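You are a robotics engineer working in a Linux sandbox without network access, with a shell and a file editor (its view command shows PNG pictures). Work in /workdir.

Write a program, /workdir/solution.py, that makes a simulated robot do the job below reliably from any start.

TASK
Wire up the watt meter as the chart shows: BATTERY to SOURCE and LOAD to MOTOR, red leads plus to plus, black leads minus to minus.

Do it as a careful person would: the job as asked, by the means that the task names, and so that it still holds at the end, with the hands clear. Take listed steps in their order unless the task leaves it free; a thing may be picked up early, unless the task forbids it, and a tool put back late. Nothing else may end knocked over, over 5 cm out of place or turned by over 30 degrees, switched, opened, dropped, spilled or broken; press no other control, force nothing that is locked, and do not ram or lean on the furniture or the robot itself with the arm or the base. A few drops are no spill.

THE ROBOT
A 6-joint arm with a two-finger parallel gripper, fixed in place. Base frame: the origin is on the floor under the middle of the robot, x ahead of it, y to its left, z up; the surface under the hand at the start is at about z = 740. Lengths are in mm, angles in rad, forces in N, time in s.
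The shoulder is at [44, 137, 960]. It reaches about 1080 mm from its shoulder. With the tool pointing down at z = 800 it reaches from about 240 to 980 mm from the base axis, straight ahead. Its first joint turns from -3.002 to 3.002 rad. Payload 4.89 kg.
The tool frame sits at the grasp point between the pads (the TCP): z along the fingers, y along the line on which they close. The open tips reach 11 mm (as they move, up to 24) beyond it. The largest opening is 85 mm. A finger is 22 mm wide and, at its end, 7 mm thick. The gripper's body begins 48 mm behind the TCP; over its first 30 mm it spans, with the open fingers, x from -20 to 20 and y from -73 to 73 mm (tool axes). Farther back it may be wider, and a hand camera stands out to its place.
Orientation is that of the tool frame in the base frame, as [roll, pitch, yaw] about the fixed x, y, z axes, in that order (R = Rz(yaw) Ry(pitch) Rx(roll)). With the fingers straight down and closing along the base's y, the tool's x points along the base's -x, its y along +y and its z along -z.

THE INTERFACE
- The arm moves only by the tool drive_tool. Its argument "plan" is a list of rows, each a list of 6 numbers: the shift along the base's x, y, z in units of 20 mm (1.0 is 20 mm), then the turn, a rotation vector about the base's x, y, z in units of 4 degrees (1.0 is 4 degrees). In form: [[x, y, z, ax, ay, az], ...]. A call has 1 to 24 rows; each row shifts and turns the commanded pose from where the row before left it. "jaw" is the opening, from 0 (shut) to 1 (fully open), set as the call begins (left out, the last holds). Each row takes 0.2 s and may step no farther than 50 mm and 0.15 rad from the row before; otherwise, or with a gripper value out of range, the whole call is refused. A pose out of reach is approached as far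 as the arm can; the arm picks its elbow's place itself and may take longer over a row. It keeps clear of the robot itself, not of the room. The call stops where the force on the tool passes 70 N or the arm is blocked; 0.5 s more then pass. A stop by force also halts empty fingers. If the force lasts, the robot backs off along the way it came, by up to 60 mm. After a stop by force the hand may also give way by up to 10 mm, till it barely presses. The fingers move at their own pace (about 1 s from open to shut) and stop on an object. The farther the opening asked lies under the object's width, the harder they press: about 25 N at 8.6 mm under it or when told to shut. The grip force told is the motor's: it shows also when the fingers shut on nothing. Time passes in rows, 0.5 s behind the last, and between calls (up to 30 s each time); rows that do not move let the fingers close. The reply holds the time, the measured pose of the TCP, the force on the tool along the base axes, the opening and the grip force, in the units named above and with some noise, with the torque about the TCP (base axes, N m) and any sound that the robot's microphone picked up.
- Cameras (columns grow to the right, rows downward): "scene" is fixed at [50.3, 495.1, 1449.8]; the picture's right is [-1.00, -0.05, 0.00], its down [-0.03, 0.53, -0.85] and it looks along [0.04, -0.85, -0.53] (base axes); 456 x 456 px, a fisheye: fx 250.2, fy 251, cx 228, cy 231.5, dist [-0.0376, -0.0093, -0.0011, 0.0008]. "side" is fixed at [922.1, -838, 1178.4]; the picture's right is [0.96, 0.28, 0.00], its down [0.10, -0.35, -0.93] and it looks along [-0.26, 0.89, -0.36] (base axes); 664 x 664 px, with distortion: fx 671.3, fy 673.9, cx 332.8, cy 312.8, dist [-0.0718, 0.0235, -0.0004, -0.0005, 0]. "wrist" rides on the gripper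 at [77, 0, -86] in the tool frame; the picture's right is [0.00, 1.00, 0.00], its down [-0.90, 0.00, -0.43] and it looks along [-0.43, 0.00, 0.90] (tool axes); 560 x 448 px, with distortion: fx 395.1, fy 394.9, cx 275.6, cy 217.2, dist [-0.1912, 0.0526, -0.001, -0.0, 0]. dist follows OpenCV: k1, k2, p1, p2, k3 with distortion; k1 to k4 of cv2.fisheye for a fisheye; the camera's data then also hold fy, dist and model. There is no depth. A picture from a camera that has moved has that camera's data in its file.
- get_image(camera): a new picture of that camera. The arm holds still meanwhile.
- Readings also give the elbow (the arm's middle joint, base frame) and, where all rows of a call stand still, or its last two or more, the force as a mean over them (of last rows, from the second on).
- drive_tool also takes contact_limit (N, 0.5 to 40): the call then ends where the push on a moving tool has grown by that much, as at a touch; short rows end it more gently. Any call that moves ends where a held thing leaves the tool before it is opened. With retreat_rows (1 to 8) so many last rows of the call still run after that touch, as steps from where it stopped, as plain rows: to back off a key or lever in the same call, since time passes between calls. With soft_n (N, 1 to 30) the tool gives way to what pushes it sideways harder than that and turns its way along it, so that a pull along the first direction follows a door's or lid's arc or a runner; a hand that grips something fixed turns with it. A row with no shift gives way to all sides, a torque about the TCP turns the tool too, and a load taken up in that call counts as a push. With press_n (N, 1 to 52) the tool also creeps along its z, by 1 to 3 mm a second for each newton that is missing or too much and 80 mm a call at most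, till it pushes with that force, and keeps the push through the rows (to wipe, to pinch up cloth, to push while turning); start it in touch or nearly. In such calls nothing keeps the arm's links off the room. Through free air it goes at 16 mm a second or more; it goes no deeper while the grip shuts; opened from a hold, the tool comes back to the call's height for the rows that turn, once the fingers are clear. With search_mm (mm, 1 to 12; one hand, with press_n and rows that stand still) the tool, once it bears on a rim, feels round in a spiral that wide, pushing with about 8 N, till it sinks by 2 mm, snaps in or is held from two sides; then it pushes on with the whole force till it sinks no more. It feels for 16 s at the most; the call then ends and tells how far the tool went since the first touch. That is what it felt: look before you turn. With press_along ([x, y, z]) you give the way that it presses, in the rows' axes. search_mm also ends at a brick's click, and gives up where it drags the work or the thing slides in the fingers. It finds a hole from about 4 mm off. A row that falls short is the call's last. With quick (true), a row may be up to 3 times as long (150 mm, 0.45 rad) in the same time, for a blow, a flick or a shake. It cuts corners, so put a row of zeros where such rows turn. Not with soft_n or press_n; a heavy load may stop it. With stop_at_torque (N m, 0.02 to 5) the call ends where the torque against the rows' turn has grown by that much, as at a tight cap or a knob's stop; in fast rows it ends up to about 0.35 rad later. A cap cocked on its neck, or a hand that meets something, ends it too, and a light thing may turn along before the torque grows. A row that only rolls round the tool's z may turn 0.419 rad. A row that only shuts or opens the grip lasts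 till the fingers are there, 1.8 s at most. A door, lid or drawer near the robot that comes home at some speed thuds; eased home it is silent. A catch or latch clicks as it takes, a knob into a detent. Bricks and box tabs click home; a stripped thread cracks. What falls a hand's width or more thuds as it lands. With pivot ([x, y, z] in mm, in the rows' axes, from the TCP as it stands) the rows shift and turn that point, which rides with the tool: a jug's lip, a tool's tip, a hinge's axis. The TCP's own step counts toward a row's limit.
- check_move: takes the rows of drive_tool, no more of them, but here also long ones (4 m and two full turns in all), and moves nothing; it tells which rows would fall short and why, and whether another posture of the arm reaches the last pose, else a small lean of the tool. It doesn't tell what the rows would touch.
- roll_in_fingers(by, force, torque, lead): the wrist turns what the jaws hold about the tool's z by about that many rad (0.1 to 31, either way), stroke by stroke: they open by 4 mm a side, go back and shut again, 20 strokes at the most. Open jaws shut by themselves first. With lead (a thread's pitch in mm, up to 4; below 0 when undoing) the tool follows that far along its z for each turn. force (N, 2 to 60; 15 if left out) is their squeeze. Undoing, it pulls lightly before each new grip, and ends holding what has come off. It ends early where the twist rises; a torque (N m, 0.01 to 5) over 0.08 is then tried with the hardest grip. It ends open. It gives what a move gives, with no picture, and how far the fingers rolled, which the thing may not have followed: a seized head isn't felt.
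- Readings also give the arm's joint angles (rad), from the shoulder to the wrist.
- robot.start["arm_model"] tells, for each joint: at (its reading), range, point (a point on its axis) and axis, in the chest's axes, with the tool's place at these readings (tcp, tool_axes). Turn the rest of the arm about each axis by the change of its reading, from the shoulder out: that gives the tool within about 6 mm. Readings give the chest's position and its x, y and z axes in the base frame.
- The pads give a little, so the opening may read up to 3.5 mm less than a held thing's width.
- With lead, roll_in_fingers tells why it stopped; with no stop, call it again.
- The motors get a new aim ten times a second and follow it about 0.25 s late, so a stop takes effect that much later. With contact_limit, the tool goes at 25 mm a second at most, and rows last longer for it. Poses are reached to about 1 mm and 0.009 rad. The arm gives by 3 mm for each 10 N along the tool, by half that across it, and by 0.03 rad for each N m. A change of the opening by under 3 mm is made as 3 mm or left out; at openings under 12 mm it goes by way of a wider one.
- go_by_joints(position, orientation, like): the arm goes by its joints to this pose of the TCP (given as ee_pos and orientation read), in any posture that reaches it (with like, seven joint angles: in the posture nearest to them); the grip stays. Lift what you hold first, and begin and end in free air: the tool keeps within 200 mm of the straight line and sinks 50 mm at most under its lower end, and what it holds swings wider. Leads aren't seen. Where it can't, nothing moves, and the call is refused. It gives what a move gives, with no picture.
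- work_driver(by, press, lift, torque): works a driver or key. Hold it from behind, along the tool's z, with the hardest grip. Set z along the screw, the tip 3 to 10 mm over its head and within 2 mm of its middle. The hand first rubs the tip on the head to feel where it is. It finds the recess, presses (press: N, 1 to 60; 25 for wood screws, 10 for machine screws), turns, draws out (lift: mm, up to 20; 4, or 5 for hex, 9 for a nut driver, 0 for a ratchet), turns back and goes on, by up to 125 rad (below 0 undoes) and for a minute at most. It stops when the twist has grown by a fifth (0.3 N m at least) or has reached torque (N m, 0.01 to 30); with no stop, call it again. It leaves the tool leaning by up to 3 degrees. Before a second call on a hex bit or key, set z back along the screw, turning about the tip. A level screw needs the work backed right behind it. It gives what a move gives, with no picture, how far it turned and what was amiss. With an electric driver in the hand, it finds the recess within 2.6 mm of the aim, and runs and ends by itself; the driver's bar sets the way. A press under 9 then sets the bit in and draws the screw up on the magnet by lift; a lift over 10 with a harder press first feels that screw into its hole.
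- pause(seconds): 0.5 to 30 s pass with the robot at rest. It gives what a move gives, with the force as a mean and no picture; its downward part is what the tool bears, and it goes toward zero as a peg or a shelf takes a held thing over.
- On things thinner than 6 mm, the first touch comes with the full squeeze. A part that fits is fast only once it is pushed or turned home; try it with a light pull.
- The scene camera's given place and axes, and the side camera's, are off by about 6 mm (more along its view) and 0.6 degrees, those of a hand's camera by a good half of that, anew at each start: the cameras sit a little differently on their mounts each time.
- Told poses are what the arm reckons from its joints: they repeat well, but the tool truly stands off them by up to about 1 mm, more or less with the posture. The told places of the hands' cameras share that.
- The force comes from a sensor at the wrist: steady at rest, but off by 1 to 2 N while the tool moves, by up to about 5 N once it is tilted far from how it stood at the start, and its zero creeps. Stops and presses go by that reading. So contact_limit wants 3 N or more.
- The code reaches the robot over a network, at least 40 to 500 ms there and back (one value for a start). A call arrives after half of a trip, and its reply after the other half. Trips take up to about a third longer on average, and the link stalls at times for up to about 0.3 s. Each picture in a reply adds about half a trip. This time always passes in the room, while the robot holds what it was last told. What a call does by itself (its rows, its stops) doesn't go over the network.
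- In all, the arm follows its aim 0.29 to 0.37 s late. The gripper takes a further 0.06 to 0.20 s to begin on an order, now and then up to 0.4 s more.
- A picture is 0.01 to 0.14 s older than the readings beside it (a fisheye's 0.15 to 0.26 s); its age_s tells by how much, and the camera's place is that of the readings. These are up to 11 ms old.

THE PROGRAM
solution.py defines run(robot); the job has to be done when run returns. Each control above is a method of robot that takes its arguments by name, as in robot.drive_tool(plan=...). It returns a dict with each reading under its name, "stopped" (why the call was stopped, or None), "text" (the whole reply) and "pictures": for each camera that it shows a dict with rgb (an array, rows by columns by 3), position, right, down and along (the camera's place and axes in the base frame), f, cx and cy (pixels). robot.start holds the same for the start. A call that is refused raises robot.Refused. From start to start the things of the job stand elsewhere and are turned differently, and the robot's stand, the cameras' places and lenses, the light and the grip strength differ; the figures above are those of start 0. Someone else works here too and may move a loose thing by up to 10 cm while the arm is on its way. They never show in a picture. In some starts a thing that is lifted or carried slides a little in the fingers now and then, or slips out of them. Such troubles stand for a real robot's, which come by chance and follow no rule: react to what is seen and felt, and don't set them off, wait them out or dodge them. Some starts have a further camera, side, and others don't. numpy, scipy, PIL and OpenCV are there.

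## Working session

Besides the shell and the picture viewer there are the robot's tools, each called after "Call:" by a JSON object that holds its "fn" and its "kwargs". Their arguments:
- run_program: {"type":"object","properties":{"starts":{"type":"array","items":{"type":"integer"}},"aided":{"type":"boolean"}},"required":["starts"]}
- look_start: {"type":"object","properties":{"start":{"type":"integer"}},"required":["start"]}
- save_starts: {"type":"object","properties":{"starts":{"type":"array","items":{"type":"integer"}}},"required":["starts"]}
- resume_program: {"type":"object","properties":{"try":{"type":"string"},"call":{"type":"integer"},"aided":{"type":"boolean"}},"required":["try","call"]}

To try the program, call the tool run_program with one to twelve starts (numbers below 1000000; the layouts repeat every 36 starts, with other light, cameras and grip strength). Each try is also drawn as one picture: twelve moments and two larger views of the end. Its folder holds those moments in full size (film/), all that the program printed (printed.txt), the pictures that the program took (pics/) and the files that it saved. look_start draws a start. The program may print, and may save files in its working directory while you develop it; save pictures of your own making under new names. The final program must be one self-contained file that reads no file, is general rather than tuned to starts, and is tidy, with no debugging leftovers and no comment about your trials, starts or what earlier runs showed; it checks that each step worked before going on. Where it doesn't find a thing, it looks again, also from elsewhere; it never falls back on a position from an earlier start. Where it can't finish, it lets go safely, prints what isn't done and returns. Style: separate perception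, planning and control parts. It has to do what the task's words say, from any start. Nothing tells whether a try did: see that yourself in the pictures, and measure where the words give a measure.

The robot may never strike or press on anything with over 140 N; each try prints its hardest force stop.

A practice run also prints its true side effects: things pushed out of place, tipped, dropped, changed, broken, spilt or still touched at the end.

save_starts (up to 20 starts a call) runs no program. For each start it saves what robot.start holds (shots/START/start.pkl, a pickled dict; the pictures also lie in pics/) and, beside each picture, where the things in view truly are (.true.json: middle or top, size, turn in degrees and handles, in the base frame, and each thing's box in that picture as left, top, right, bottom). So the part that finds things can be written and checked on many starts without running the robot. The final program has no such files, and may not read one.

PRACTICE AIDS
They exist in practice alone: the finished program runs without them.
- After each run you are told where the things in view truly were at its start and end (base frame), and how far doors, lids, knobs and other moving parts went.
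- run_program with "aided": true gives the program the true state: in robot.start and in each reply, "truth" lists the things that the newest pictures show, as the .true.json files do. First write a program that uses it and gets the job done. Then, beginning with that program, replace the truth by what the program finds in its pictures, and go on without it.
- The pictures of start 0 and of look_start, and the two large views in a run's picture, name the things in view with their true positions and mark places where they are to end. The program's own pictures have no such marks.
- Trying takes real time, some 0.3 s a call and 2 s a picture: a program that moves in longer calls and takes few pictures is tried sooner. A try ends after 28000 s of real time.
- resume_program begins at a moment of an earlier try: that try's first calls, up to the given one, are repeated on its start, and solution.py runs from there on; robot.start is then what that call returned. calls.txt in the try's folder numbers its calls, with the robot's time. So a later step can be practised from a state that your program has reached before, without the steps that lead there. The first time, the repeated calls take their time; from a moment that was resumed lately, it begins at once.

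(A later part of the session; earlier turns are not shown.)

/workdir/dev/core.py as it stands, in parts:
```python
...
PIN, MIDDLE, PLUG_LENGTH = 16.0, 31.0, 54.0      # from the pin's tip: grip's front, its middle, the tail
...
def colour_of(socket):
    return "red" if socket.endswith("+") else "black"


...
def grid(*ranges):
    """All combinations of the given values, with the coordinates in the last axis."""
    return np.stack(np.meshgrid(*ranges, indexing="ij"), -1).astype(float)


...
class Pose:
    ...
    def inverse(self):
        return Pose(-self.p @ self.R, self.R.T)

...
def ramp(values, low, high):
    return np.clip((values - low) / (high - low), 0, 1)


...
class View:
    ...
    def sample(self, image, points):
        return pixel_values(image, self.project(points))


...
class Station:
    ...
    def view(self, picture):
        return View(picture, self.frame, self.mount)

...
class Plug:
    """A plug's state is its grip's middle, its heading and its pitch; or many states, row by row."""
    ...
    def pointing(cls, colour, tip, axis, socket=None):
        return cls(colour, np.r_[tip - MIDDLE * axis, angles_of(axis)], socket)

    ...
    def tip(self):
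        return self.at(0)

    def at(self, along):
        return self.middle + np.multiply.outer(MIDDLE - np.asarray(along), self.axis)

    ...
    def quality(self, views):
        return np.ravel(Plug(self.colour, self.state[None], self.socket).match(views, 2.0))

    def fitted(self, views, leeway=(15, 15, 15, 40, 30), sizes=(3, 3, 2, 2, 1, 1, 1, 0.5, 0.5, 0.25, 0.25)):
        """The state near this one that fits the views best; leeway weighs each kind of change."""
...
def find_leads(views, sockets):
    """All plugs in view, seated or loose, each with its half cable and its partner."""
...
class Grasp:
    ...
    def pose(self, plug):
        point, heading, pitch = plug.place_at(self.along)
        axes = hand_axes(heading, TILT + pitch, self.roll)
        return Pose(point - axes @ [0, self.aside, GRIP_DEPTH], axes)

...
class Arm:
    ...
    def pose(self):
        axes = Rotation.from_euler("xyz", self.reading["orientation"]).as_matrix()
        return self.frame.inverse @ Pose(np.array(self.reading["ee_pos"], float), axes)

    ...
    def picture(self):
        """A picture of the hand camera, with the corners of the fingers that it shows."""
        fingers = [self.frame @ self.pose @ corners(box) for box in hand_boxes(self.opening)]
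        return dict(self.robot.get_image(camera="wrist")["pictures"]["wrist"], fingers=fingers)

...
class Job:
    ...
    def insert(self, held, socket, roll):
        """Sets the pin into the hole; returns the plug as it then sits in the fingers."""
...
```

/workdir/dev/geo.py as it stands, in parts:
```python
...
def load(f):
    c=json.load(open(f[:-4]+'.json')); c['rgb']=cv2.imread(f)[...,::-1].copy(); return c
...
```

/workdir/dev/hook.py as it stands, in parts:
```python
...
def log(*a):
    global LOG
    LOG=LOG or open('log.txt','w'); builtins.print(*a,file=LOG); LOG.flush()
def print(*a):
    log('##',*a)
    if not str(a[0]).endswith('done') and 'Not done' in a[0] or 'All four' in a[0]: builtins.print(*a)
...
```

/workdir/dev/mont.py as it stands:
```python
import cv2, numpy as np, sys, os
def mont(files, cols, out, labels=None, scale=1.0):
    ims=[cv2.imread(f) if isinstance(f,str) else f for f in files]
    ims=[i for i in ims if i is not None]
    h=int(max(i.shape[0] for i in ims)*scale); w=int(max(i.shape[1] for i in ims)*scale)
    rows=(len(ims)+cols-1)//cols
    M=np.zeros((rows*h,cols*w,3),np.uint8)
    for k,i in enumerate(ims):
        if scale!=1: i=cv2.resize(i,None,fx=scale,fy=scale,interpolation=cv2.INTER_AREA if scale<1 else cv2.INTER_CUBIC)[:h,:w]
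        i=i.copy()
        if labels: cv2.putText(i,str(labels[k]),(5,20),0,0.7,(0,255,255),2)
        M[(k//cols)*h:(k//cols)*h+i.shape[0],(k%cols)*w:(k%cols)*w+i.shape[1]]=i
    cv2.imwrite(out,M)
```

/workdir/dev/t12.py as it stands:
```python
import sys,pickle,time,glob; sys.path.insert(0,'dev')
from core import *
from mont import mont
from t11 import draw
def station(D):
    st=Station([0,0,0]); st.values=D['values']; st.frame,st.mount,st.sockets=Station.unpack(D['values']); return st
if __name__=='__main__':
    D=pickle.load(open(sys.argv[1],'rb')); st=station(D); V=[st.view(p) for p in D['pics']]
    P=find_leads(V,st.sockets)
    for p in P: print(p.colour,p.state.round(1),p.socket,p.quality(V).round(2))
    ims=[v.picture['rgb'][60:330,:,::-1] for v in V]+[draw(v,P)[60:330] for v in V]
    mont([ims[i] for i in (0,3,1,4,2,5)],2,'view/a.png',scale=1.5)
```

Call:
{"fn": "run_program", "kwargs": {"starts": [16,17,18,19,21,22,23,25], "aided": true}}

```text
start 16: the program ran to its end; ended at 597 s after 337 calls; force stops 0; side effects: none; picture: runs/016_start16/film.png
truly, at the start (base frame, mm): red test lead middle [458.0, 218.0, 743.0]; red banana plug middle [440.0, 302.0, 746.0], turned -9.0 degrees; red banana plug middle [501.0, 293.0, 746.0], turned -9.0 degrees; black test lead middle [512.0, 353.0, 743.0]; black banana plug middle [455.0, 419.0, 746.0], turned 20.0 degrees; black banana plug middle [514.0, 440.0, 746.0], turned 20.0 degrees; red test lead middle [657.0, 323.0, 743.0]; red banana plug middle [650.0, 409.0, 746.0], turned -17.0 degrees; red banana plug middle [710.0, 391.0, 746.0], turned -17.0 degrees; black test lead middle [773.0, 288.0, 743.0]; black banana plug middle [753.0, 372.0, 746.0], turned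 -8.0 degrees; black banana plug middle [815.0, 364.0, 746.0], turned -7.0 degrees; wiring chart middle [610.0, 644.0, 873.0], turned 0.0 degrees; large motor bell middle [220.0, 320.0, 756.0], turned 0.0 degrees; copper stator middle [225.0, 440.0, 751.0], turned 0.0 degrees
truly, at the end (base frame, mm): red test lead middle [484.0, 388.0, 768.0]; red banana plug middle [416.0, 461.0, 778.0], turned 0.0 degrees; red banana plug middle [548.0, 462.0, 778.0], turned 0.0 degrees; black test lead middle [518.0, 388.0, 766.0]; black banana plug middle [454.0, 462.0, 778.0], turned 0.0 degrees; black banana plug middle [586.0, 462.0, 778.0], turned 0.0 degrees; red test lead middle [701.0, 388.0, 769.0]; red banana plug middle [634.0, 461.0, 778.0], turned 0.0 degrees; red banana plug middle [766.0, 462.0, 778.0], turned 0.0 degrees; black test lead middle [739.0, 388.0, 767.0]; black banana plug middle [672.0, 462.0, 778.0], turned 0.0 degrees; black banana plug middle [804.0, 462.0, 778.0], turned 0.0 degrees; large motor bell middle [220.0, 320.0, 756.0], turned 0.0 degrees; copper stator middle [225.0, 440.0, 751.0], turned 0.0 degrees; wiring chart middle [610.0, 644.0, 873.0], turned 0.0 degrees; brass nut middle [130.0, 290.0, 747.0], turned 0.0 degrees
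All four leads are plugged in as the chart shows.

start 17: the program ran to its end; ended at 633 s after 357 calls; force stops 0; side effects: none; picture: runs/016_start17/film.png
truly, at the start (base frame, mm): red test lead middle [597.0, -12.0, 743.0]; red banana plug middle [619.0, 71.0, 746.0], turned -36.0 degrees; red banana plug middle [669.0, 35.0, 746.0], turned -36.0 degrees; black test lead middle [707.0, -122.0, 743.0]; black banana plug middle [717.0, -37.0, 746.0], turned -28.0 degrees; black banana plug middle [772.0, -66.0, 746.0], turned -28.0 degrees; red test lead middle [746.0, -219.0, 743.0]; red banana plug middle [782.0, -141.0, 746.0], turned -46.0 degrees; red banana plug middle [825.0, -186.0, 746.0], turned -46.0 degrees; black test lead middle [883.0, -271.0, 743.0]; black banana plug middle [901.0, -187.0, 746.0], turned -34.0 degrees; black banana plug middle [953.0, -221.0, 746.0], turned -34.0 degrees; large motor bell middle [453.0, 141.0, 756.0], turned -45.0 degrees; copper stator middle [541.0, 223.0, 751.0], turned -45.0 degrees; brass nut middle [368.0, 184.0, 747.0], turned -45.0 degrees; leaflet middle [586.0, 459.0, 873.0], turned -45.0 degrees
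truly, at the end (base frame, mm): red test lead middle [687.0, 4.0, 769.0]; red banana plug middle [691.0, 103.0, 778.0], turned -45.0 degrees; red banana plug middle [785.0, 10.0, 778.0], turned -45.0 degrees; black test lead middle [713.0, -24.0, 768.0]; black banana plug middle [718.0, 76.0, 778.0], turned -45.0 degrees; black banana plug middle [811.0, -18.0, 778.0], turned -45.0 degrees; red test lead middle [839.0, -148.0, 769.0]; red banana plug middle [845.0, -51.0, 778.0], turned -45.0 degrees; red banana plug middle [939.0, -144.0, 778.0], turned -45.0 degrees; black test lead middle [866.0, -175.0, 766.0]; black banana plug middle [872.0, -78.0, 778.0], turned -45.0 degrees; black banana plug middle [966.0, -172.0, 778.0], turned -45.0 degrees; large motor bell middle [453.0, 141.0, 756.0], turned -45.0 degrees; copper stator middle [541.0, 223.0, 751.0], turned -45.0 degrees; wiring chart middle [957.0, 95.0, 873.0], turned -45.0 degrees; brass nut middle [368.0, 184.0, 747.0], turned -45.0 degrees
All four leads are plugged in as the chart shows.

start 18: the program ran to its end; ended at 923 s after 548 calls; force stops 0; side effects: none; picture: runs/016_start18/film.png
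truly, at the start (base frame, mm): red test lead middle [504.0, 78.0, 743.0]; red banana plug middle [580.0, 118.0, 746.0], turned -84.0 degrees; red banana plug middle [587.0, 56.0, 746.0], turned -84.0 degrees; black test lead middle [613.0, -78.0, 743.0]; black banana plug middle [670.0, -13.0, 746.0], turned -62.0 degrees; black banana plug middle [699.0, -67.0, 746.0], turned -62.0 degrees; red test lead middle [760.0, -132.0, 743.0]; red banana plug middle [776.0, -48.0, 746.0], turned -32.0 degrees; red banana plug middle [828.0, -81.0, 746.0], turned -32.0 degrees; black test lead middle [815.0, -234.0, 743.0]; black banana plug middle [864.0, -163.0, 746.0], turned -56.0 degrees; black banana plug middle [899.0, -214.0, 746.0], turned -56.0 degrees
truly, at the end (base frame, mm): red test lead middle [659.0, 35.0, 767.0]; red banana plug middle [656.0, 138.0, 778.0], turned -44.0 degrees; red banana plug middle [750.0, 45.0, 778.0], turned -45.0 degrees; black test lead middle [672.0, 21.0, 766.0]; black banana plug middle [682.0, 111.0, 778.0], turned -45.0 degrees; black banana plug middle [776.0, 19.0, 778.0], turned -46.0 degrees; red test lead middle [806.0, -115.0, 767.0]; red banana plug middle [810.0, -16.0, 778.0], turned -45.0 degrees; red banana plug middle [904.0, -109.0, 778.0], turned -45.0 degrees; black test lead middle [830.0, -140.0, 769.0]; black banana plug middle [837.0, -43.0, 778.0], turned -45.0 degrees; black banana plug middle [930.0, -136.0, 778.0], turned -45.0 degrees; large motor bell middle [417.0, 177.0, 756.0], turned -45.0 degrees; copper stator middle [506.0, 258.0, 751.0], turned -45.0 degrees; wiring chart middle [922.0, 130.0, 873.0], turned -45.0 degrees; brass nut middle [332.0, 219.0, 747.0], turned -45.0 degrees
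All four leads are plugged in as the chart shows.

start 19: the program ran to its end; ended at 563 s after 340 calls; force stops 0; side effects: none; picture: runs/016_start19/film.png
truly, at the start (base frame, mm): red test lead middle [647.0, -258.0, 743.0]; red banana plug middle [670.0, -176.0, 746.0], turned -37.0 degrees; red banana plug middle [719.0, -213.0, 746.0], turned -37.0 degrees; black test lead middle [689.0, -128.0, 743.0]; black banana plug middle [755.0, -76.0, 746.0], turned -72.0 degrees; black banana plug middle [775.0, -135.0, 746.0], turned -72.0 degrees; red test lead middle [786.0, -313.0, 743.0]; red banana plug middle [809.0, -230.0, 746.0], turned -38.0 degrees; red banana plug middle [859.0, -266.0, 746.0], turned -36.0 degrees; black test lead middle [834.0, -369.0, 743.0]; black banana plug middle [910.0, -325.0, 746.0], turned -78.0 degrees; black banana plug middle [912.0, -367.0, 746.0], turned -62.0 degrees; leaflet middle [621.0, 353.0, 873.0], turned -45.0 degrees; burnt stator middle [339.0, 156.0, 751.0], turned -45.0 degrees; brass nut middle [403.0, 78.0, 747.0], turned -45.0 degrees; copper stator middle [576.0, 117.0, 751.0], turned -45.0 degrees
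truly, at the end (base frame, mm): red test lead middle [724.0, -103.0, 769.0]; red banana plug middle [727.0, -3.0, 778.0], turned -44.0 degrees; red banana plug middle [820.0, -96.0, 778.0], turned -45.0 degrees; black test lead middle [747.0, -126.0, 766.0]; black banana plug middle [754.0, -30.0, 778.0], turned -44.0 degrees; black banana plug middle [847.0, -123.0, 778.0], turned -45.0 degrees; red test lead middle [878.0, -257.0, 767.0]; red banana plug middle [881.0, -158.0, 778.0], turned -44.0 degrees; red banana plug middle [974.0, -250.0, 778.0], turned -45.0 degrees; black test lead middle [901.0, -282.0, 769.0]; black banana plug middle [908.0, -184.0, 778.0], turned -45.0 degrees; black banana plug middle [1001.0, -277.0, 778.0], turned -45.0 degrees; large motor bell middle [488.0, 35.0, 756.0], turned -45.0 degrees; copper stator middle [576.0, 117.0, 751.0], turned -45.0 degrees; wiring chart middle [993.0, -12.0, 873.0], turned -45.0 degrees; brass nut middle [403.0, 78.0, 747.0], turned -45.0 degrees
All four leads are plugged in as the chart shows.

start 21: the program ran to its end; ended at 674 s after 376 calls; force stops 0; side effects: none; picture: runs/016_start21/film.png
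truly, at the start (base frame, mm): red test lead middle [442.0, 275.0, 743.0]; red banana plug middle [409.0, 354.0, 746.0], turned 1.0 degrees; red banana plug middle [471.0, 356.0, 746.0], turned 1.0 degrees; black test lead middle [543.0, 296.0, 744.0]; black banana plug middle [526.0, 381.0, 746.0], turned -10.0 degrees; black banana plug middle [588.0, 370.0, 746.0], turned -11.0 degrees; red test lead middle [612.0, 326.0, 743.0]; red banana plug middle [636.0, 409.0, 746.0], turned -38.0 degrees; red banana plug middle [685.0, 371.0, 746.0], turned -38.0 degrees; black test lead middle [782.0, 302.0, 743.0]; black banana plug middle [771.0, 387.0, 746.0], turned -14.0 degrees; black banana plug middle [831.0, 372.0, 746.0], turned -14.0 degrees; large motor bell middle [220.0, 320.0, 756.0], turned 0.0 degrees; copper stator middle [225.0, 440.0, 751.0], turned 0.0 degrees
truly, at the end (base frame, mm): red test lead middle [476.0, 393.0, 761.0]; red banana plug middle [416.0, 462.0, 778.0], turned 0.0 degrees; red banana plug middle [548.0, 461.0, 778.0], turned 0.0 degrees; black test lead middle [519.0, 387.0, 768.0]; black banana plug middle [454.0, 461.0, 778.0], turned 0.0 degrees; black banana plug middle [586.0, 462.0, 778.0], turned 0.0 degrees; red test lead middle [702.0, 389.0, 767.0]; red banana plug middle [634.0, 462.0, 778.0], turned 0.0 degrees; red banana plug middle [766.0, 462.0, 778.0], turned 0.0 degrees; black test lead middle [736.0, 388.0, 766.0]; black banana plug middle [672.0, 462.0, 778.0], turned 0.0 degrees; black banana plug middle [804.0, 460.0, 778.0], turned 0.0 degrees; large motor bell middle [220.0, 320.0, 756.0], turned 0.0 degrees; copper stator middle [225.0, 440.0, 751.0], turned 0.0 degrees; wiring chart middle [610.0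, 643.0, 873.0], turned 0.0 degrees; brass nut middle [130.0, 290.0, 747.0], turned 0.0 degrees
All four leads are plugged in as the chart shows.

start 22: the program ran to its end; ended at 520 s after 329 calls; force stops 0; side effects: none; picture: runs/016_start22/film.png
truly, at the start (base frame, mm): red test lead middle [501.0, 242.0, 743.0]; red banana plug middle [438.0, 300.0, 746.0], turned 26.0 degrees; red banana plug middle [494.0, 327.0, 746.0], turned 26.0 degrees; black test lead middle [590.0, 338.0, 743.0]; black banana plug middle [526.0, 396.0, 746.0], turned 26.0 degrees; black banana plug middle [582.0, 424.0, 746.0], turned 27.0 degrees; red test lead middle [642.0, 312.0, 744.0]; red banana plug middle [632.0, 397.0, 746.0], turned -14.0 degrees; red banana plug middle [693.0, 383.0, 746.0], turned -16.0 degrees; black test lead middle [812.0, 251.0, 743.0]; black banana plug middle [749.0, 310.0, 746.0], turned 26.0 degrees; black banana plug middle [805.0, 337.0, 746.0], turned 26.0 degrees
truly, at the end (base frame, mm): red test lead middle [484.0, 388.0, 768.0]; red banana plug middle [416.0, 462.0, 778.0], turned 0.0 degrees; red banana plug middle [548.0, 462.0, 778.0], turned 0.0 degrees; black test lead middle [518.0, 388.0, 767.0]; black banana plug middle [454.0, 461.0, 778.0], turned 0.0 degrees; black banana plug middle [586.0, 462.0, 778.0], turned -1.0 degrees; red test lead middle [701.0, 389.0, 766.0]; red banana plug middle [634.0, 462.0, 778.0], turned 0.0 degrees; red banana plug middle [766.0, 462.0, 778.0], turned 0.0 degrees; black test lead middle [736.0, 388.0, 767.0]; black banana plug middle [672.0, 462.0, 778.0], turned 0.0 degrees; black banana plug middle [804.0, 462.0, 778.0], turned 0.0 degrees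; large motor bell middle [220.0, 320.0, 756.0], turned 0.0 degrees; copper stator middle [225.0, 440.0, 751.0], turned 0.0 degrees; wiring chart middle [610.0, 644.0, 873.0], turned 0.0 degrees; brass nut middle [130.0, 290.0, 747.0], turned 0.0 degrees
All four leads are plugged in as the chart shows.

start 23: the program ran to its end; ended at 569 s after 350 calls; force stops 0; side effects: none; picture: runs/016_start23/film.png
truly, at the start (base frame, mm): red test lead middle [555.0, 9.0, 743.0]; red banana plug middle [574.0, 92.0, 746.0], turned -35.0 degrees; red banana plug middle [625.0, 57.0, 746.0], turned -35.0 degrees; black test lead middle [643.0, -31.0, 744.0]; black banana plug middle [680.0, 49.0, 746.0], turned -47.0 degrees; black banana plug middle [722.0, -1.0, 746.0], turned -45.0 degrees; red test lead middle [690.0, -75.0, 745.0]; red banana plug middle [760.0, -27.0, 746.0], turned -78.0 degrees; red banana plug middle [776.0, -87.0, 746.0], turned -78.0 degrees; black test lead middle [802.0, -218.0, 743.0]; black banana plug middle [857.0, -151.0, 746.0], turned -60.0 degrees; black banana plug middle [888.0, -205.0, 746.0], turned -60.0 degrees
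truly, at the end (base frame, mm): red test lead middle [650.0, 41.0, 766.0]; red banana plug middle [656.0, 139.0, 778.0], turned -45.0 degrees; red banana plug middle [749.0, 45.0, 778.0], turned -46.0 degrees; black test lead middle [683.0, 21.0, 758.0]; black banana plug middle [683.0, 112.0, 778.0], turned -45.0 degrees; black banana plug middle [776.0, 18.0, 778.0], turned -45.0 degrees; red test lead middle [803.0, -110.0, 767.0]; red banana plug middle [810.0, -16.0, 778.0], turned -45.0 degrees; red banana plug middle [904.0, -109.0, 778.0], turned -45.0 degrees; black test lead middle [830.0, -139.0, 765.0]; black banana plug middle [837.0, -43.0, 778.0], turned -45.0 degrees; black banana plug middle [930.0, -136.0, 778.0], turned -45.0 degrees; large motor bell middle [417.0, 177.0, 756.0], turned -45.0 degrees; copper stator middle [506.0, 258.0, 751.0], turned -45.0 degrees; wiring chart middle [922.0, 130.0, 873.0], turned -45.0 degrees; brass nut middle [332.0, 219.0, 747.0], turned -45.0 degrees
All four leads are plugged in as the chart shows.

start 25: the program ran to its end; ended at 617 s after 363 calls; force stops 0; side effects: none; picture: runs/016_start25/film.png
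truly, at the start (base frame, mm): red test lead middle [576.0, 39.0, 743.0]; red banana plug middle [645.0, 91.0, 746.0], turned -75.0 degrees; red banana plug middle [662.0, 31.0, 746.0], turned -75.0 degrees; black test lead middle [686.0, -40.0, 743.0]; black banana plug middle [727.0, 36.0, 746.0], turned -49.0 degrees; black banana plug middle [768.0, -10.0, 746.0], turned -49.0 degrees; red test lead middle [787.0, -89.0, 743.0]; red banana plug middle [830.0, -14.0, 746.0], turned -52.0 degrees; red banana plug middle [869.0, -63.0, 746.0], turned -52.0 degrees; black test lead middle [795.0, -268.0, 743.0]; black banana plug middle [828.0, -188.0, 746.0], turned -43.0 degrees; black banana plug middle [873.0, -231.0, 746.0], turned -43.0 degrees; large motor bell middle [488.0, 177.0, 756.0], turned -45.0 degrees; brass nut middle [403.0, 219.0, 747.0], turned -45.0 degrees; copper stator middle [576.0, 258.0, 751.0], turned -45.0 degrees
truly, at the end (base frame, mm): red test lead middle [723.0, 39.0, 768.0]; red banana plug middle [727.0, 139.0, 778.0], turned -45.0 degrees; red banana plug middle [820.0, 45.0, 778.0], turned -45.0 degrees; black test lead middle [749.0, 16.0, 760.0]; black banana plug middle [753.0, 111.0, 778.0], turned -45.0 degrees; black banana plug middle [847.0, 18.0, 778.0], turned -45.0 degrees; red test lead middle [877.0, -115.0, 767.0]; red banana plug middle [881.0, -16.0, 778.0], turned -44.0 degrees; red banana plug middle [974.0, -109.0, 778.0], turned -45.0 degrees; black test lead middle [901.0, -141.0, 768.0]; black banana plug middle [908.0, -43.0, 778.0], turned -45.0 degrees; black banana plug middle [1001.0, -136.0, 778.0], turned -45.0 degrees; large motor bell middle [488.0, 177.0, 756.0], turned -45.0 degrees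; copper stator middle [576.0, 258.0, 751.0], turned -45.0 degrees; wiring chart middle [993.0, 130.0, 873.0], turned -45.0 degrees; brass nut middle [403.0, 219.0, 747.0], turned -45.0 degrees
All four leads are plugged in as the chart shows.
```

```bash
cd /workdir && python3 dev/ev.py 016
```

```text
016_start16 PAIRS OK depth 17.1..18.3 | steps 12 minroom 1.5 covered 0 | grip 36 presnap [14, 15, 14, 12, 14, 13, 15, 14] maxF 15.1 wig 0 drags 0 looks 9 | short 0
       ## FAULT shallow SOURCE -
       ## FAULT drop LOAD +
       ## LOAD +: the fingers don't hold the plug alone
       ## FAULT drop SOURCE +
       ## SOURCE +: the fingers don't hold the plug alone
       ## FAULT shallow SOURCE +
016_start17 PAIRS OK depth 16.1..17.5 | steps 13 minroom 4.3 covered 1 | grip 41 presnap [13, 14, 14, 14, 13, 16, 14, 14] maxF 15.8 wig 0 drags 1 looks 10 | short 0
       ## FAULT shallow MOTOR -
       ## FAULT drop BATTERY +
       ## BATTERY +: the fingers don't hold the plug alone
       ## FAULT drop SOURCE -
       ## SOURCE -: the fingers don't hold the plug alone
       ## FAULT shallow SOURCE -
016_start18 PAIRS OK depth 17.3..19.0 | steps 22 minroom -4.0 covered 3 | grip 32 presnap [12, 20, 11, 13, 14, 19, 12, 11] maxF 33.5 wig 44 drags 7 looks 8 | short 2
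       ## FAULT shallow SOURCE -
       ## FAULT drop SOURCE +
       ## SOURCE +: the fingers don't hold the plug alone
       ## FAULT drop BATTERY +
       ## BATTERY +: the fingers don't hold the plug alone
       ## FAULT shallow BATTERY +
       ## MOTOR +: the plug hasn't snapped in
       ## MOTOR +: the plug hasn't snapped in
       ## MOTOR +: the plug hasn't snapped in
016_start19 PAIRS OK depth 18.9..19.7 | steps 12 minroom -0.1 covered 0 | grip 42 presnap [15, 16, 13, 12, 14, 14, 13, 14] maxF 15.6 wig 0 drags 0 looks 9 | short 0
       ## FAULT shallow SOURCE -
       ## FAULT drop SOURCE +
       ## SOURCE +: the fingers don't hold the plug alone
       ## FAULT drop BATTERY +
       ## BATTERY +: the fingers don't hold the plug alone
       ## FAULT shallow BATTERY +
016_start21 PAIRS OK depth 17.1..19.1 | steps 14 minroom -0.1 covered 1 | grip 40 presnap [9, 15, 12, 20, 15, 7, 15, 16] maxF 20.1 wig 11 drags 2 looks 9 | short 0
       ## FAULT shallow MOTOR -
       ## FAULT drop LOAD +
       ## LOAD +: the fingers don't hold the plug alone
       ## FAULT drop SOURCE +
       ## SOURCE +: the fingers don't hold the plug alone
       ## FAULT shallow SOURCE +
016_start22 PAIRS OK depth 16.7..17.7 | steps 12 minroom -2.4 covered 0 | grip 27 presnap [14, 19, 14, 15, 13, 15, 8, 15] maxF 20.4 wig 2 drags 0 looks 8 | short 0
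       ## FAULT shallow SOURCE -
       ## FAULT drop SOURCE +
       ## SOURCE +: the fingers don't hold the plug alone
       ## FAULT drop MOTOR -
       ## MOTOR -: the fingers don't hold the plug alone
       ## FAULT shallow SOURCE +
016_start23 PAIRS OK depth 18.1..19.0 | steps 12 minroom -1.7 covered 0 | grip 27 presnap [14, 14, 16, 17, 15, 17, 16, 17] maxF 17.2 wig 0 drags 0 looks 10 | short 1
       ## FAULT shallow MOTOR -
       ## FAULT drop BATTERY +
       ## BATTERY +: the fingers don't hold the plug alone
       ## FAULT drop BATTERY -
       ## BATTERY -: the fingers don't hold the plug alone
       ## FAULT shallow BATTERY -
016_start25 PAIRS OK depth 18.2..19.7 | steps 13 minroom 4.2 covered 0 | grip 24 presnap [12, 18, 12, 14, 13, 13, 12, 14] maxF 23.6 wig 14 drags 0 looks 8 | short 0
       ## FAULT shallow LOAD +
       ## FAULT drop LOAD -
       ## LOAD -: something lies under the fingers
       ## FAULT drop SOURCE +
       ## SOURCE +: the fingers don't hold the plug alone
       ## FAULT drop SOURCE +
       ## SOURCE +: the fingers don't hold the plug alone
       ## MOTOR +: the plug hasn't snapped in
```

```bash
cd /workdir && grep -E "^(STEP|##|SURVEY)" runs/016_start18/log.txt | sed -E 's/cpu [0-9.]+//; s/, 0\.[0-9]+\)/)/g; s/[(),'"'"']//g' | cut -c1-150; cat > dev/blk.py <<'E'
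import re,sys
L=open(sys.argv[1]+'/log.txt').read().split('STEP')
for blk in [b for b in L if sys.argv[2] in b][:int(sys.argv[3]) if len(sys.argv)>3 else 1]:
    ls=blk.split('\n')
    print('\n'.join(re.sub(r"stopped in row.*?(snap)?$",r"STOP \1",l).replace("'contact_limit'",'cl')[:130] for l in ls if 'WIGGLE' not in l and not l.startswith('SURVEY')))
E
python3 dev/blk.py runs/016_start25 "hasn't snapped"
```

```text
SURVEY 1 call 20  8 plugs; seated [] unpaired 0
STEP b[ -79.6 -112.7    5.2  -17.5    0.6] -> BATTERY - 33 24 0 cost 3.3 room 34.1 covered False call 21
## BATTERY -: done
SURVEY 2 call 49  8 plugs; seated [B- 15.2] unpaired 0
STEP b[ -27.3 -123.9    5.5  -70.5    0.6] -> SOURCE - 33 24 0 cost -8.0 room 48.5 covered False call 50
## FAULT shallow SOURCE -
## SOURCE -: done
SURVEY 3 call 72  8 plugs; seated [B- 15.2 S- 7.8] unpaired 0
STEP b[-24.5 -23.2  37.8  -1.2   1.2]SOURCE - -> SOURCE - 33.0 20 0.0 0 cost -8.7 room 34.9 covered False call 73
## SOURCE -: done
SURVEY 4 call 95  8 plugs; seated [B- 14.7 S- 16.3] unpaired 0
STEP r[ 84.2 -48.7   5.   12.6  -1.2] -> MOTOR + 33 24 0 cost 3.5 room 34.2 covered False call 96
## MOTOR +: done
SURVEY 5 call 124  7 plugs; seated [M+ 15.2 B- 15.0 S- 16.3] unpaired 1
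SURVEY 6 call 130  7 plugs; seated [M+ 15.0 B- 15.0 S- 16.3] unpaired 1
STEP r[ 46.  -80.1   5.8  44.    0. ] -> LOAD + 33 24 0 cost -8.0 room 51.4 covered False call 131
## LOAD +: done
SURVEY 7 call 159  8 plugs; seated [L+ 14.7 M+ 15.5 B- 15.5 S- 16.3] unpaired 0
STEP r[-187.9 -121.7    7.5  -37.9   -6.2] -> SOURCE + 33 24 0 cost 4.0 room 35.1 covered False call 160
## FAULT drop SOURCE +
## SOURCE +: the fingers dont hold the plug alone
SURVEY 8 call 180  8 plugs; seated [L+ 14.7 M+ 15.0 B- 15.2 S- 16.3] unpaired 0
STEP r[-141.4 -112.7   10.8  -28.6    6.2] -> SOURCE + 33 24 0 cost 3.5 room 5.7 covered False call 181
## SOURCE +: done
SURVEY 9 call 209  8 plugs; seated [S+ 15.3 L+ 14.7 M+ 15.2 B- 15.0 S- 16.3] unpaired 0
STEP r[-187.9 -100.9    7.2   58.9   -1.9] -> BATTERY + 33 24 0 cost -8.0 room 11.8 covered False call 210
## FAULT drop BATTERY +
## BATTERY +: the fingers dont hold the plug alone
SURVEY 10 call 230  8 plugs; seated [S+ 15.0 L+ 14.7 M+ 15.2 B- 15.0 S- 16.3] unpaired 0
STEP r[-167.5  -72.     5.8   37.9   -1.2] -> DRAG [54.5  7.5 -0. ] 135 20 0.0 cost 13.7 room 4.7 covered False call 231
## dragging a red plug clear: done
SURVEY 11 call 245  8 plugs; seated [S+ 15.0 L+ 14.7 M+ 15.2 B- 15.2 S- 16.5] unpaired 0
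STEP r[-128.1  -85.7    6.2   37.9   -0.6] -> DRAG [27.6 21.5 -0. ] 110 20 0.0 cost 8.3 room 7.2 covered False call 246
## dragging a red plug clear: done
SURVEY 12 call 260  8 plugs; seated [S+ 14.8 L+ 14.5 M+ 15.2 B- 15.0 S- 16.0] unpaired 0
STEP r[-123.5  -80.8    6.    35.4   -1.2] -> BATTERY + 33 24 3 cost 14.1 room -4.0 covered False call 261
## FAULT shallow BATTERY +
## BATTERY +: done
SURVEY 13 call 283  8 plugs; seated [B+ 7.7 S+ 15.0 L+ 14.5 M+ 15.5 B- 15.0 S- 16.0] unpaired 0
STEP r[-193.   -23.3   38.2    2.5   -0.6]BATTERY + -> BATTERY + 33.0 20 0.0 0 cost -8.7 room 13.8 covered False call 284
## BATTERY +: done
SURVEY 14 call 310  8 plugs; seated [B+ 14.7 S+ 15.0 L+ 14.7 M+ 15.0 B- 15.5 S- 16.3] unpaired 0
STEP b[226.3 -92.5   5.  -11.4  -1.9] -> MOTOR - 33 24 0 cost 14.6 room 31.9 covered False call 311
## MOTOR -: done
SURVEY 15 call 339  8 plugs; seated [B+ 14.7 S+ 15.3 L+ 15.0 M+ 15.0 B- 15.2 S- 16.3 M- 16.0] unpaired 0
STEP b[145.6 -41.6   4.5   1.6   1.9] -> DRAG [80.   2.3 -0. ] 110 20 0.0 cost 9.5 room 10.6 covered False call 340
## dragging a black plug clear: done
SURVEY 16 call 354  8 plugs; seated [B+ 15.0 S+ 15.0 L+ 14.7 M+ 13.2 B- 15.0 S- 16.0 M- 15.7] unpaired 0
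STEP r[156.  -17.8  38.3  -1.2  -0.6]MOTOR + -> MOTOR + 33.0 20 0.0 0 cost -8.7 room 14.7 covered False call 355
## MOTOR +: the plug hasnt snapped in
SURVEY 17 call 390  8 plugs; seated [B+ 14.7 S+ 15.0 L+ 14.7 M+ 13.5 B- 15.2 S- 16.0 M- 16.0] unpaired 0
STEP b[152.9 -31.7   5.2  -4.6   3.8] -> DRAG [54.8 -4.4 -0. ] 110 20 0.0 cost 24.3 room -2.0 covered True call 391
## dragging a black plug clear: done
SURVEY 18 call 405  8 plugs; seated [B+ 14.7 S+ 15.0 L+ 14.5 M+ 11.5 B- 15.2 S- 16.3 M- 15.8] unpaired 0
STEP r[156.3 -19.5  37.5   0.    1.2]MOTOR + -> MOTOR + 33.0 20 0.0 8 cost -2.7 room 14.6 covered False call 406
## MOTOR +: the plug hasnt snapped in
SURVEY 19 call 440  8 plugs; seated [B+ 14.7 S+ 15.0 L+ 14.5 M+ 11.0 B- 15.2 S- 16.0 M- 16.0] unpaired 0
STEP r[156.5 -20.   37.5   0.6   1.9]MOTOR + -> MOTOR + 33.0 20 0.0 16 cost 3.3 room 13.8 covered False call 441
## MOTOR +: the plug hasnt snapped in
SURVEY 20 call 474  8 plugs; seated [B+ 14.7 S+ 15.3 L+ 15.0 M+ 11.7 B- 15.2 S- 16.0 M- 15.7] unpaired 0
STEP b[169.6 -34.7   6.8 -11.4  -1.2] -> DRAG [ 41.3 -36.4  -0. ] 110 20 0.0 cost 8.8 room 5.0 covered False call 475
## dragging a black plug clear: done
SURVEY 21 call 489  8 plugs; seated [B+ 14.2 S+ 14.8 L+ 14.5 M+ 14.5 B- 15.0 S- 16.0 M- 15.7] unpaired 0
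STEP b[160.  -72.9   4.8  21.2  -1.9] -> DRAG [ 27.3 -21.9  -0. ] 75 20 0.0 cost 6.0 room 18.3 covered True call 490
## dragging a black plug clear: done
SURVEY 22 call 504  8 plugs; seated [B+ 15.0 S+ 15.3 L+ 14.7 M+ 14.5 B- 15.2 S- 16.0 M- 16.2] unpaired 0
STEP b[163.5 -67.6   6.5  13.2  -2.5] -> DRAG [ 24.  -25.5  -0. ] 75 20 0.0 cost 6.0 room 16.9 covered True call 505
## dragging a black plug clear: done
SURVEY 23 call 519  8 plugs; seated [B+ 15.2 S+ 15.0 L+ 14.5 M+ 14.7 B- 15.5 S- 16.2 M- 16.0] unpaired 0
STEP b[167.3 -71.1   4.2  10.8  -1.2] -> LOAD - 37 24 3 cost 8.0 room -1.6 covered False call 520
## LOAD -: done
SURVEY 24 call 548  8 plugs; seated [B+ 14.7 S+ 15.0 L+ 14.7 M+ 14.5 B- 15.2 S- 16.3 L- 16.0 M- 16.3] unpaired 0
## All four leads are plugged in as the chart shows.
 r[156.3 -17.8  38.1  -0.6  -0.6]MOTOR + -> MOTOR + (33.0, 20, 0.0, 0) cost -8.7 room 14.5 covered False call 329
   c330 t 567.4 [156.1 -34.1 121.6] F [-0.4  1.7  0.8] w 19.8 0.0 {'jaw': 0.23529411764705882}  
   c331 t 568.6 [156.6 -31.  112.4] F [-0.4  1.1  0.3] w 19.8 0.1   
   c332 t 571.6 [155.9 -25.4  67.2] F [0.2 0.9 0.6] w 19.8 0.0 {cl: 5}  
   c333 t 574.7 [156.  -21.7  56.6] F [0.  1.  0.4] w 19.8 0.1 {cl: 3}  
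   c334 t 575.9 [155.4 -21.7  56.1] F [-2.   1.4  0.5] w 12.2 23.7 {'jaw': 0.0}  
   c335 t 577.1 [155.4 -21.7  56.2] F [-2.5 -0.7  0.9] w 12.2 23.9   
   c336 t 578.4 [155.4 -21.2  56.2] F [-4.7 -6.5  1.2] w 12.2 23.8   
   c337 t 579.6 [155.4 -20.6  56.3] F [ -5.  -10.5   1.4] w 12.2 24.2   
   c338 t 580.8 [155.4 -20.5  56.4] F [ -7.2 -16.4   2.4] w 12.2 24.1   
   c339 t 582.0 [155.4 -20.5  56.5] F [ -7.6 -20.1   2.8] w 12.2 24.1   
   c340 t 583.5 [155.4 -21.6  55.3] F [ -7.4 -19.    3. ] w 12.2 24.5   
   c341 t 585.8 [155.7 -19.1  57. ] F [ -7.9 -19.9   0.9] w 12.2 23.4   
   c342 t 587.2 [155.4 -19.6  56.1] F [ -7.3 -19.7   2.1] w 12.2 23.7   
   c343 t 588.8 [156.1 -19.6  56. ] F [ -4.6 -18.2   0.8] w 12.2 23.7   
   c344 t 590.4 [154.8 -19.5  56.1] F [ -5.8 -17.8   0.7] w 12.2 23.3   
   c345 t 591.6 [155.4 -19.5  56.1] F [ -6.7 -19.7   0.7] w 12.2 23.6   
   c346 t 592.8 [155.4 -19.2  56.2] F [ -7.2 -22.7   0.8] w 12.2 24.2   
   c347 t 594.1 [155.4 -17.5  56.2] F [ -6.1 -23.6   1. ] w 12.2 23.6   
   c348 t 595.3 [155.5 -15.5  56.2] F [ -8.  -23.5   1.3] w 12.2 23.6   
   c349 t 596.7 [155.2 -15.1  55.6] F [ -7.4 -19.1   2.1] w 12.2 23.9   
   c350 t 598.7 [155.4 -13.   56.7] F [ -8.5 -19.8   0.7] w 12.2 23.6   
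   c351 t 600.1 [155.2 -13.6  55.8] F [ -4.  -17.8   0.6] w 12.2 23.7   
   c352 t 601.4 [155.9 -13.6  55.8] F [ -7.1 -18.7   1.4] w 12.2 24.0   
   c353 t 603.0 [154.8 -13.5  55.8] F [ -5.9 -18.4   1.3] w 12.2 23.7   
   c354 t 604.2 [155.2 -13.5  55.9] F [ -8.6 -19.3   0.5] w 12.2 23.3   
   c355 t 605.2 [155.1 -13.7  55.6] F [-1.9 -4.9  0.2] w 12.2 23.9   
## MOTOR +: the plug hasn't snapped in
   c356 t 606.9 [155.1 -13.7  55.7] F [0.1 1.3 0.4] w 22.4 0.1 {'jaw': 0.25882352941176473}  
   c357 t 610.7 [155.9 -21.7 120.9] F [ 0.4  1.2 -0.2] w 22.4 0.1 {cl: 8}  
## All four leads are plugged in as the chart shows.
```

```bash
cd /workdir && cat > dev/t17.py <<'E'
import sys,pickle,time,glob; sys.path.insert(0,'dev')
from core import *
from t12 import station
from t11 import draw
from mont import mont
np.set_printoptions(suppress=True,precision=1,linewidth=200)
# usage: x0 x1 files...   (rectified crop of the view nearest to the middle)
x0,x1=map(float,sys.argv[1:3]); ims=[]
for f in sys.argv[3:]:
    D=pickle.load(open(f,'rb')); st=station(D); V=[st.view(p) for p in D['pics']]; P=find_leads(V,st.sockets)
    v=min(V[:3],key=lambda v:abs(v.pose.p[0]-(x0+x1)/2))
    G=grid(np.arange(30,-230,-0.6),np.arange(x0,x1,0.6),[15])[:,:,0][...,[1,0,2]]
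    im=np.ascontiguousarray(v.sample(np.asarray(v.picture['rgb'],np.float32),G).astype(np.uint8)[...,::-1])
    def px(q):
        c=v.pose.p; q=c+(q-c)*((15-c[2])/(q[...,2:]-c[2])); return np.stack([(q[...,0]-x0)/0.6,(30-q[...,1])/0.6],-1)
    for p in P:
        for q in px(p.at([0,16,43,54])): cv2.circle(im,tuple(q.round().astype(int)),2,(0,255,0),-1)
        for q in px(p.cable): cv2.circle(im,tuple(q.round().astype(int)),1,(255,255,0),-1)
    cv2.putText(im,f[-14:-4],(5,425),0,0.5,(255,0,0),1); ims.append(im)
    if D['truth']:
        T=[st.frame.inverse@t['centre'] for t in D['truth'] if 'plug' in t['name']]
        print(f[-14:-4],len(P),[(p.socket[0]+p.socket[-1],round(float(p.tip[1]),1),round(float(min(T,key=lambda t:np.linalg.norm(t-p.middle))[1]+28),1)) for p in P if p.socket])
mont(ims,max(1,min(len(ims),int(1700/((x1-x0)/0.6)))),'view/a.png')
E
python3 dev/t17.py 10 265 runs/016_start18/s{15,16,18,20,21,22,23}.pkl $(ls runs/016_start25/s*.pkl | tail -2 | head -1)
```

```text
tart18/s15 8 [('B+', 14.7, 17.9), ('S+', 15.3, 18.8), ('L+', 15.0, 18.1), ('M+', 15.0, 19.0), ('B-', 15.2, 17.3), ('S-', 16.3, 18.8), ('M-', 16.0, 18.3)]
tart18/s16 8 [('B+', 15.0, 17.9), ('S+', 15.0, 18.8), ('L+', 14.7, 18.1), ('M+', 13.2, 19.0), ('B-', 15.0, 17.3), ('S-', 16.0, 18.8), ('M-', 15.7, 18.3)]
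tart18/s18 8 [('B+', 14.7, 17.9), ('S+', 15.0, 18.8), ('L+', 14.5, 18.1), ('M+', 11.5, 18.3), ('B-', 15.2, 17.3), ('S-', 16.3, 18.8), ('M-', 15.8, 18.3)]
tart18/s20 8 [('B+', 14.7, 17.9), ('S+', 15.3, 18.8), ('L+', 15.0, 18.1), ('M+', 11.7, 19.0), ('B-', 15.2, 17.3), ('S-', 16.0, 18.8), ('M-', 15.7, 18.3)]
tart18/s21 8 [('B+', 14.2, 17.9), ('S+', 14.8, 18.8), ('L+', 14.5, 18.1), ('M+', 14.5, 19.0), ('B-', 15.0, 17.3), ('S-', 16.0, 18.8), ('M-', 15.7, 18.3)]
tart18/s22 8 [('B+', 15.0, 17.9), ('S+', 15.3, 18.8), ('L+', 14.7, 18.1), ('M+', 14.5, 19.0), ('B-', 15.2, 17.3), ('S-', 16.0, 18.8), ('M-', 16.2, 18.3)]
tart18/s23 8 [('B+', 15.2, 17.9), ('S+', 15.0, 18.8), ('L+', 14.5, 18.1), ('M+', 14.7, 19.0), ('B-', 15.5, 17.3), ('S-', 16.2, 18.8), ('M-', 16.0, 18.3)]
tart25/s13 8 [('B+', 14.5, 19.7), ('S+', 14.5, 18.8), ('L+', 14.6, 18.8), ('M+', 13.2, 18.6), ('B-', 15.0, 18.2), ('S-', 15.7, 18.8), ('L-', 15.8, 18.7), ('M-', 14.7, 18.6)]
```

View /workdir/view/a.png

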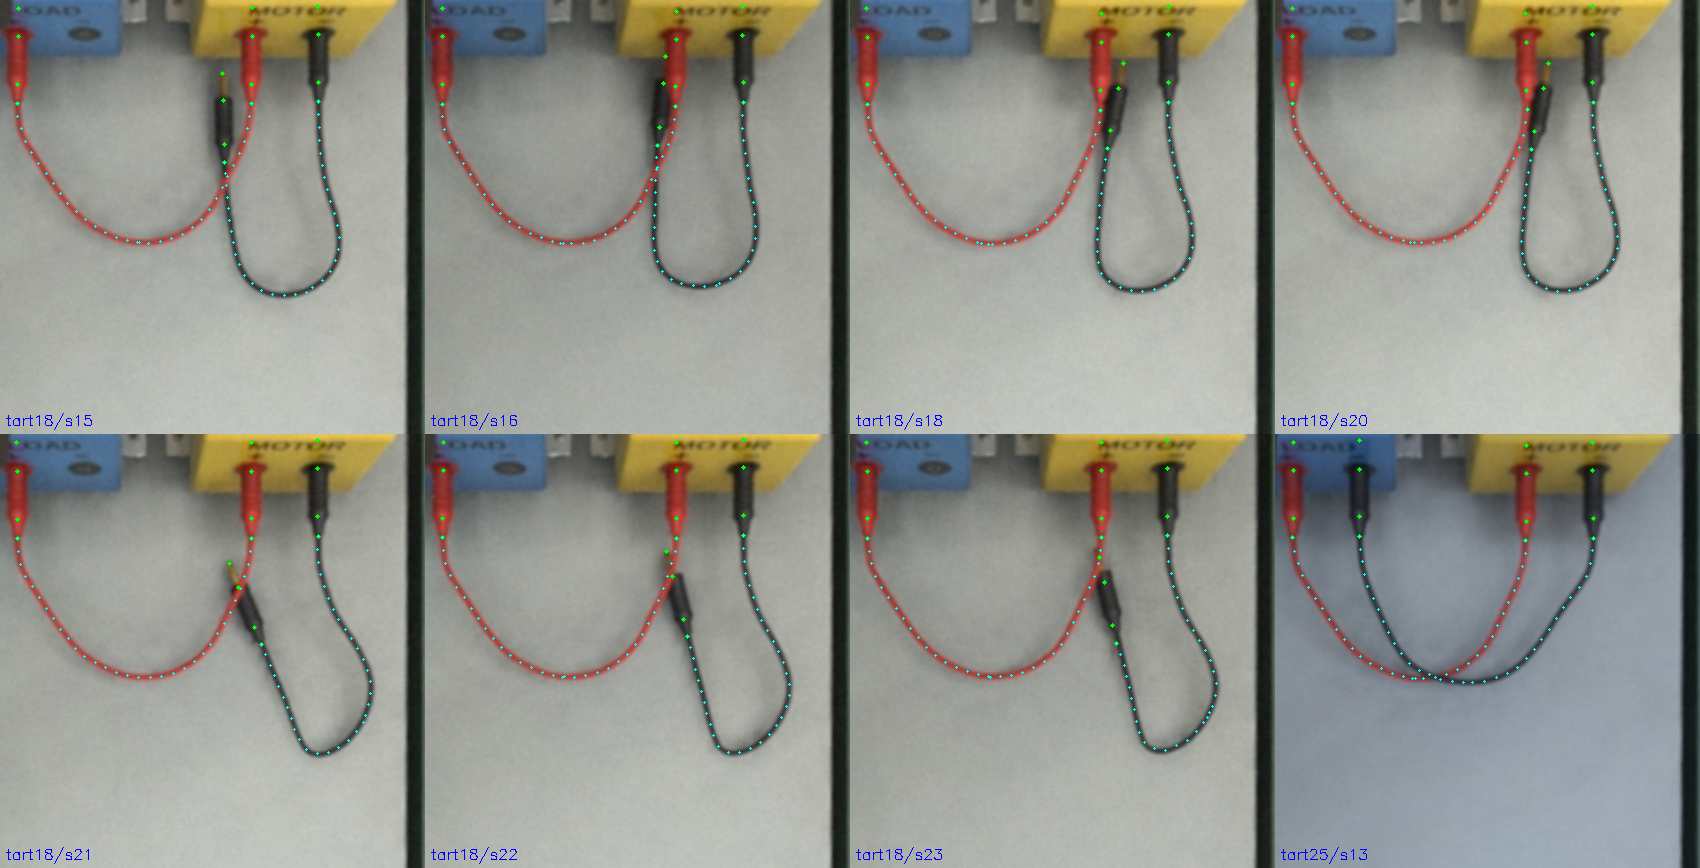

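```bash
cd /workdir && cat > dev/t18.py <<'E'
import sys,pickle,time,glob; sys.path.insert(0,'dev')
import core
from core import *
from t12 import station
np.set_printoptions(suppress=True,precision=2,linewidth=200)
R={}
fs=sorted(glob.glob('runs/016_*/s[0-9]*.pkl'))+sorted(glob.glob('runs/015_*/s0[89].pkl'))
for f in fs:
    D=pickle.load(open(f,'rb')); st=station(D); V=[st.view(p) for p in D['pics']]
    T=np.array([st.frame.inverse@t['centre'] for t in D['truth'] if 'plug' in t['name']])
    seated={n:T[np.linalg.norm(T-s,axis=1).argmin()][1]+28 for n,s in st.sockets.items() if np.linalg.norm(T-s+14*Y,axis=1).min()<13}
    for var in ('ratio','lin70','lin110'):
        if var!='ratio':
            for v in V:
                c=v.colours; c.__dict__['red']=ramp(c.r-np.maximum(c.g,c.b),10,int(var[3:]))
        for n,s in st.sockets.items():
            if var!='ratio' and colour_of(n)=='black': continue
            p=Plug.pointing(colour_of(n),s+(PIN-2)*Y,Y,n).fitted(V,leeway=(1,40,1,4,4))
            kind='empty' if n not in seated else 'home' if seated[n]>14.5 else 'shallow'
            R.setdefault((colour_of(n),var,kind),[]).append((p.tip[1],p.quality(V)[0]))
for k,v in sorted(R.items()):
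    v=np.array(v); print(k,len(v),'depth',np.percentile(v[:,0],[0,1,5,50,95,100]),'q',np.percentile(v[:,1],[0,50,100]))
E
python3 dev/t18.py
```

```text
('black', 'ratio', 'empty') 223 depth [ 2.74  5.43  9.04 16.24 26.52 27.28] q [-0.    0.    0.19]
('black', 'ratio', 'home') 349 depth [14.72 14.77 15.   16.   16.5  17.01] q [0.59 0.71 0.81]
('black', 'ratio', 'shallow') 4 depth [7.75 7.76 7.79 8.12 8.26 8.26] q [0.73 0.75 0.77]
('red', 'lin110', 'empty') 254 depth [-0.53 12.67 13.94 14.   17.52 18.77] q [-0.05  0.    0.08]
('red', 'lin110', 'home') 318 depth [14.49 14.53 15.19 15.77 16.49 16.76] q [0.61 0.68 0.79]
('red', 'lin110', 'shallow') 4 depth [7.44 7.44 7.45 7.76 8.62 8.73] q [0.65 0.71 0.75]
('red', 'lin70', 'empty') 254 depth [-0.54 13.4  13.94 14.   17.52 18.77] q [-0.05  0.    0.13]
('red', 'lin70', 'home') 318 depth [13.24 13.48 14.24 15.   15.52 15.99] q [0.9  0.94 0.96]
('red', 'lin70', 'shallow') 4 depth [6.29 6.3  6.35 6.71 7.79 7.98] q [0.93 0.95 0.97]
('red', 'ratio', 'empty') 254 depth [11.99 13.94 13.96 14.   14.03 20.51] q [-0.04  0.    0.04]
('red', 'ratio', 'home') 318 depth [10.98 13.23 13.98 14.79 15.49 16.01] q [0.9  0.98 0.99]
('red', 'ratio', 'shallow') 4 depth [6.43 6.44 6.48 6.76 7.58 7.72] q [0.97 0.98 0.98]
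```

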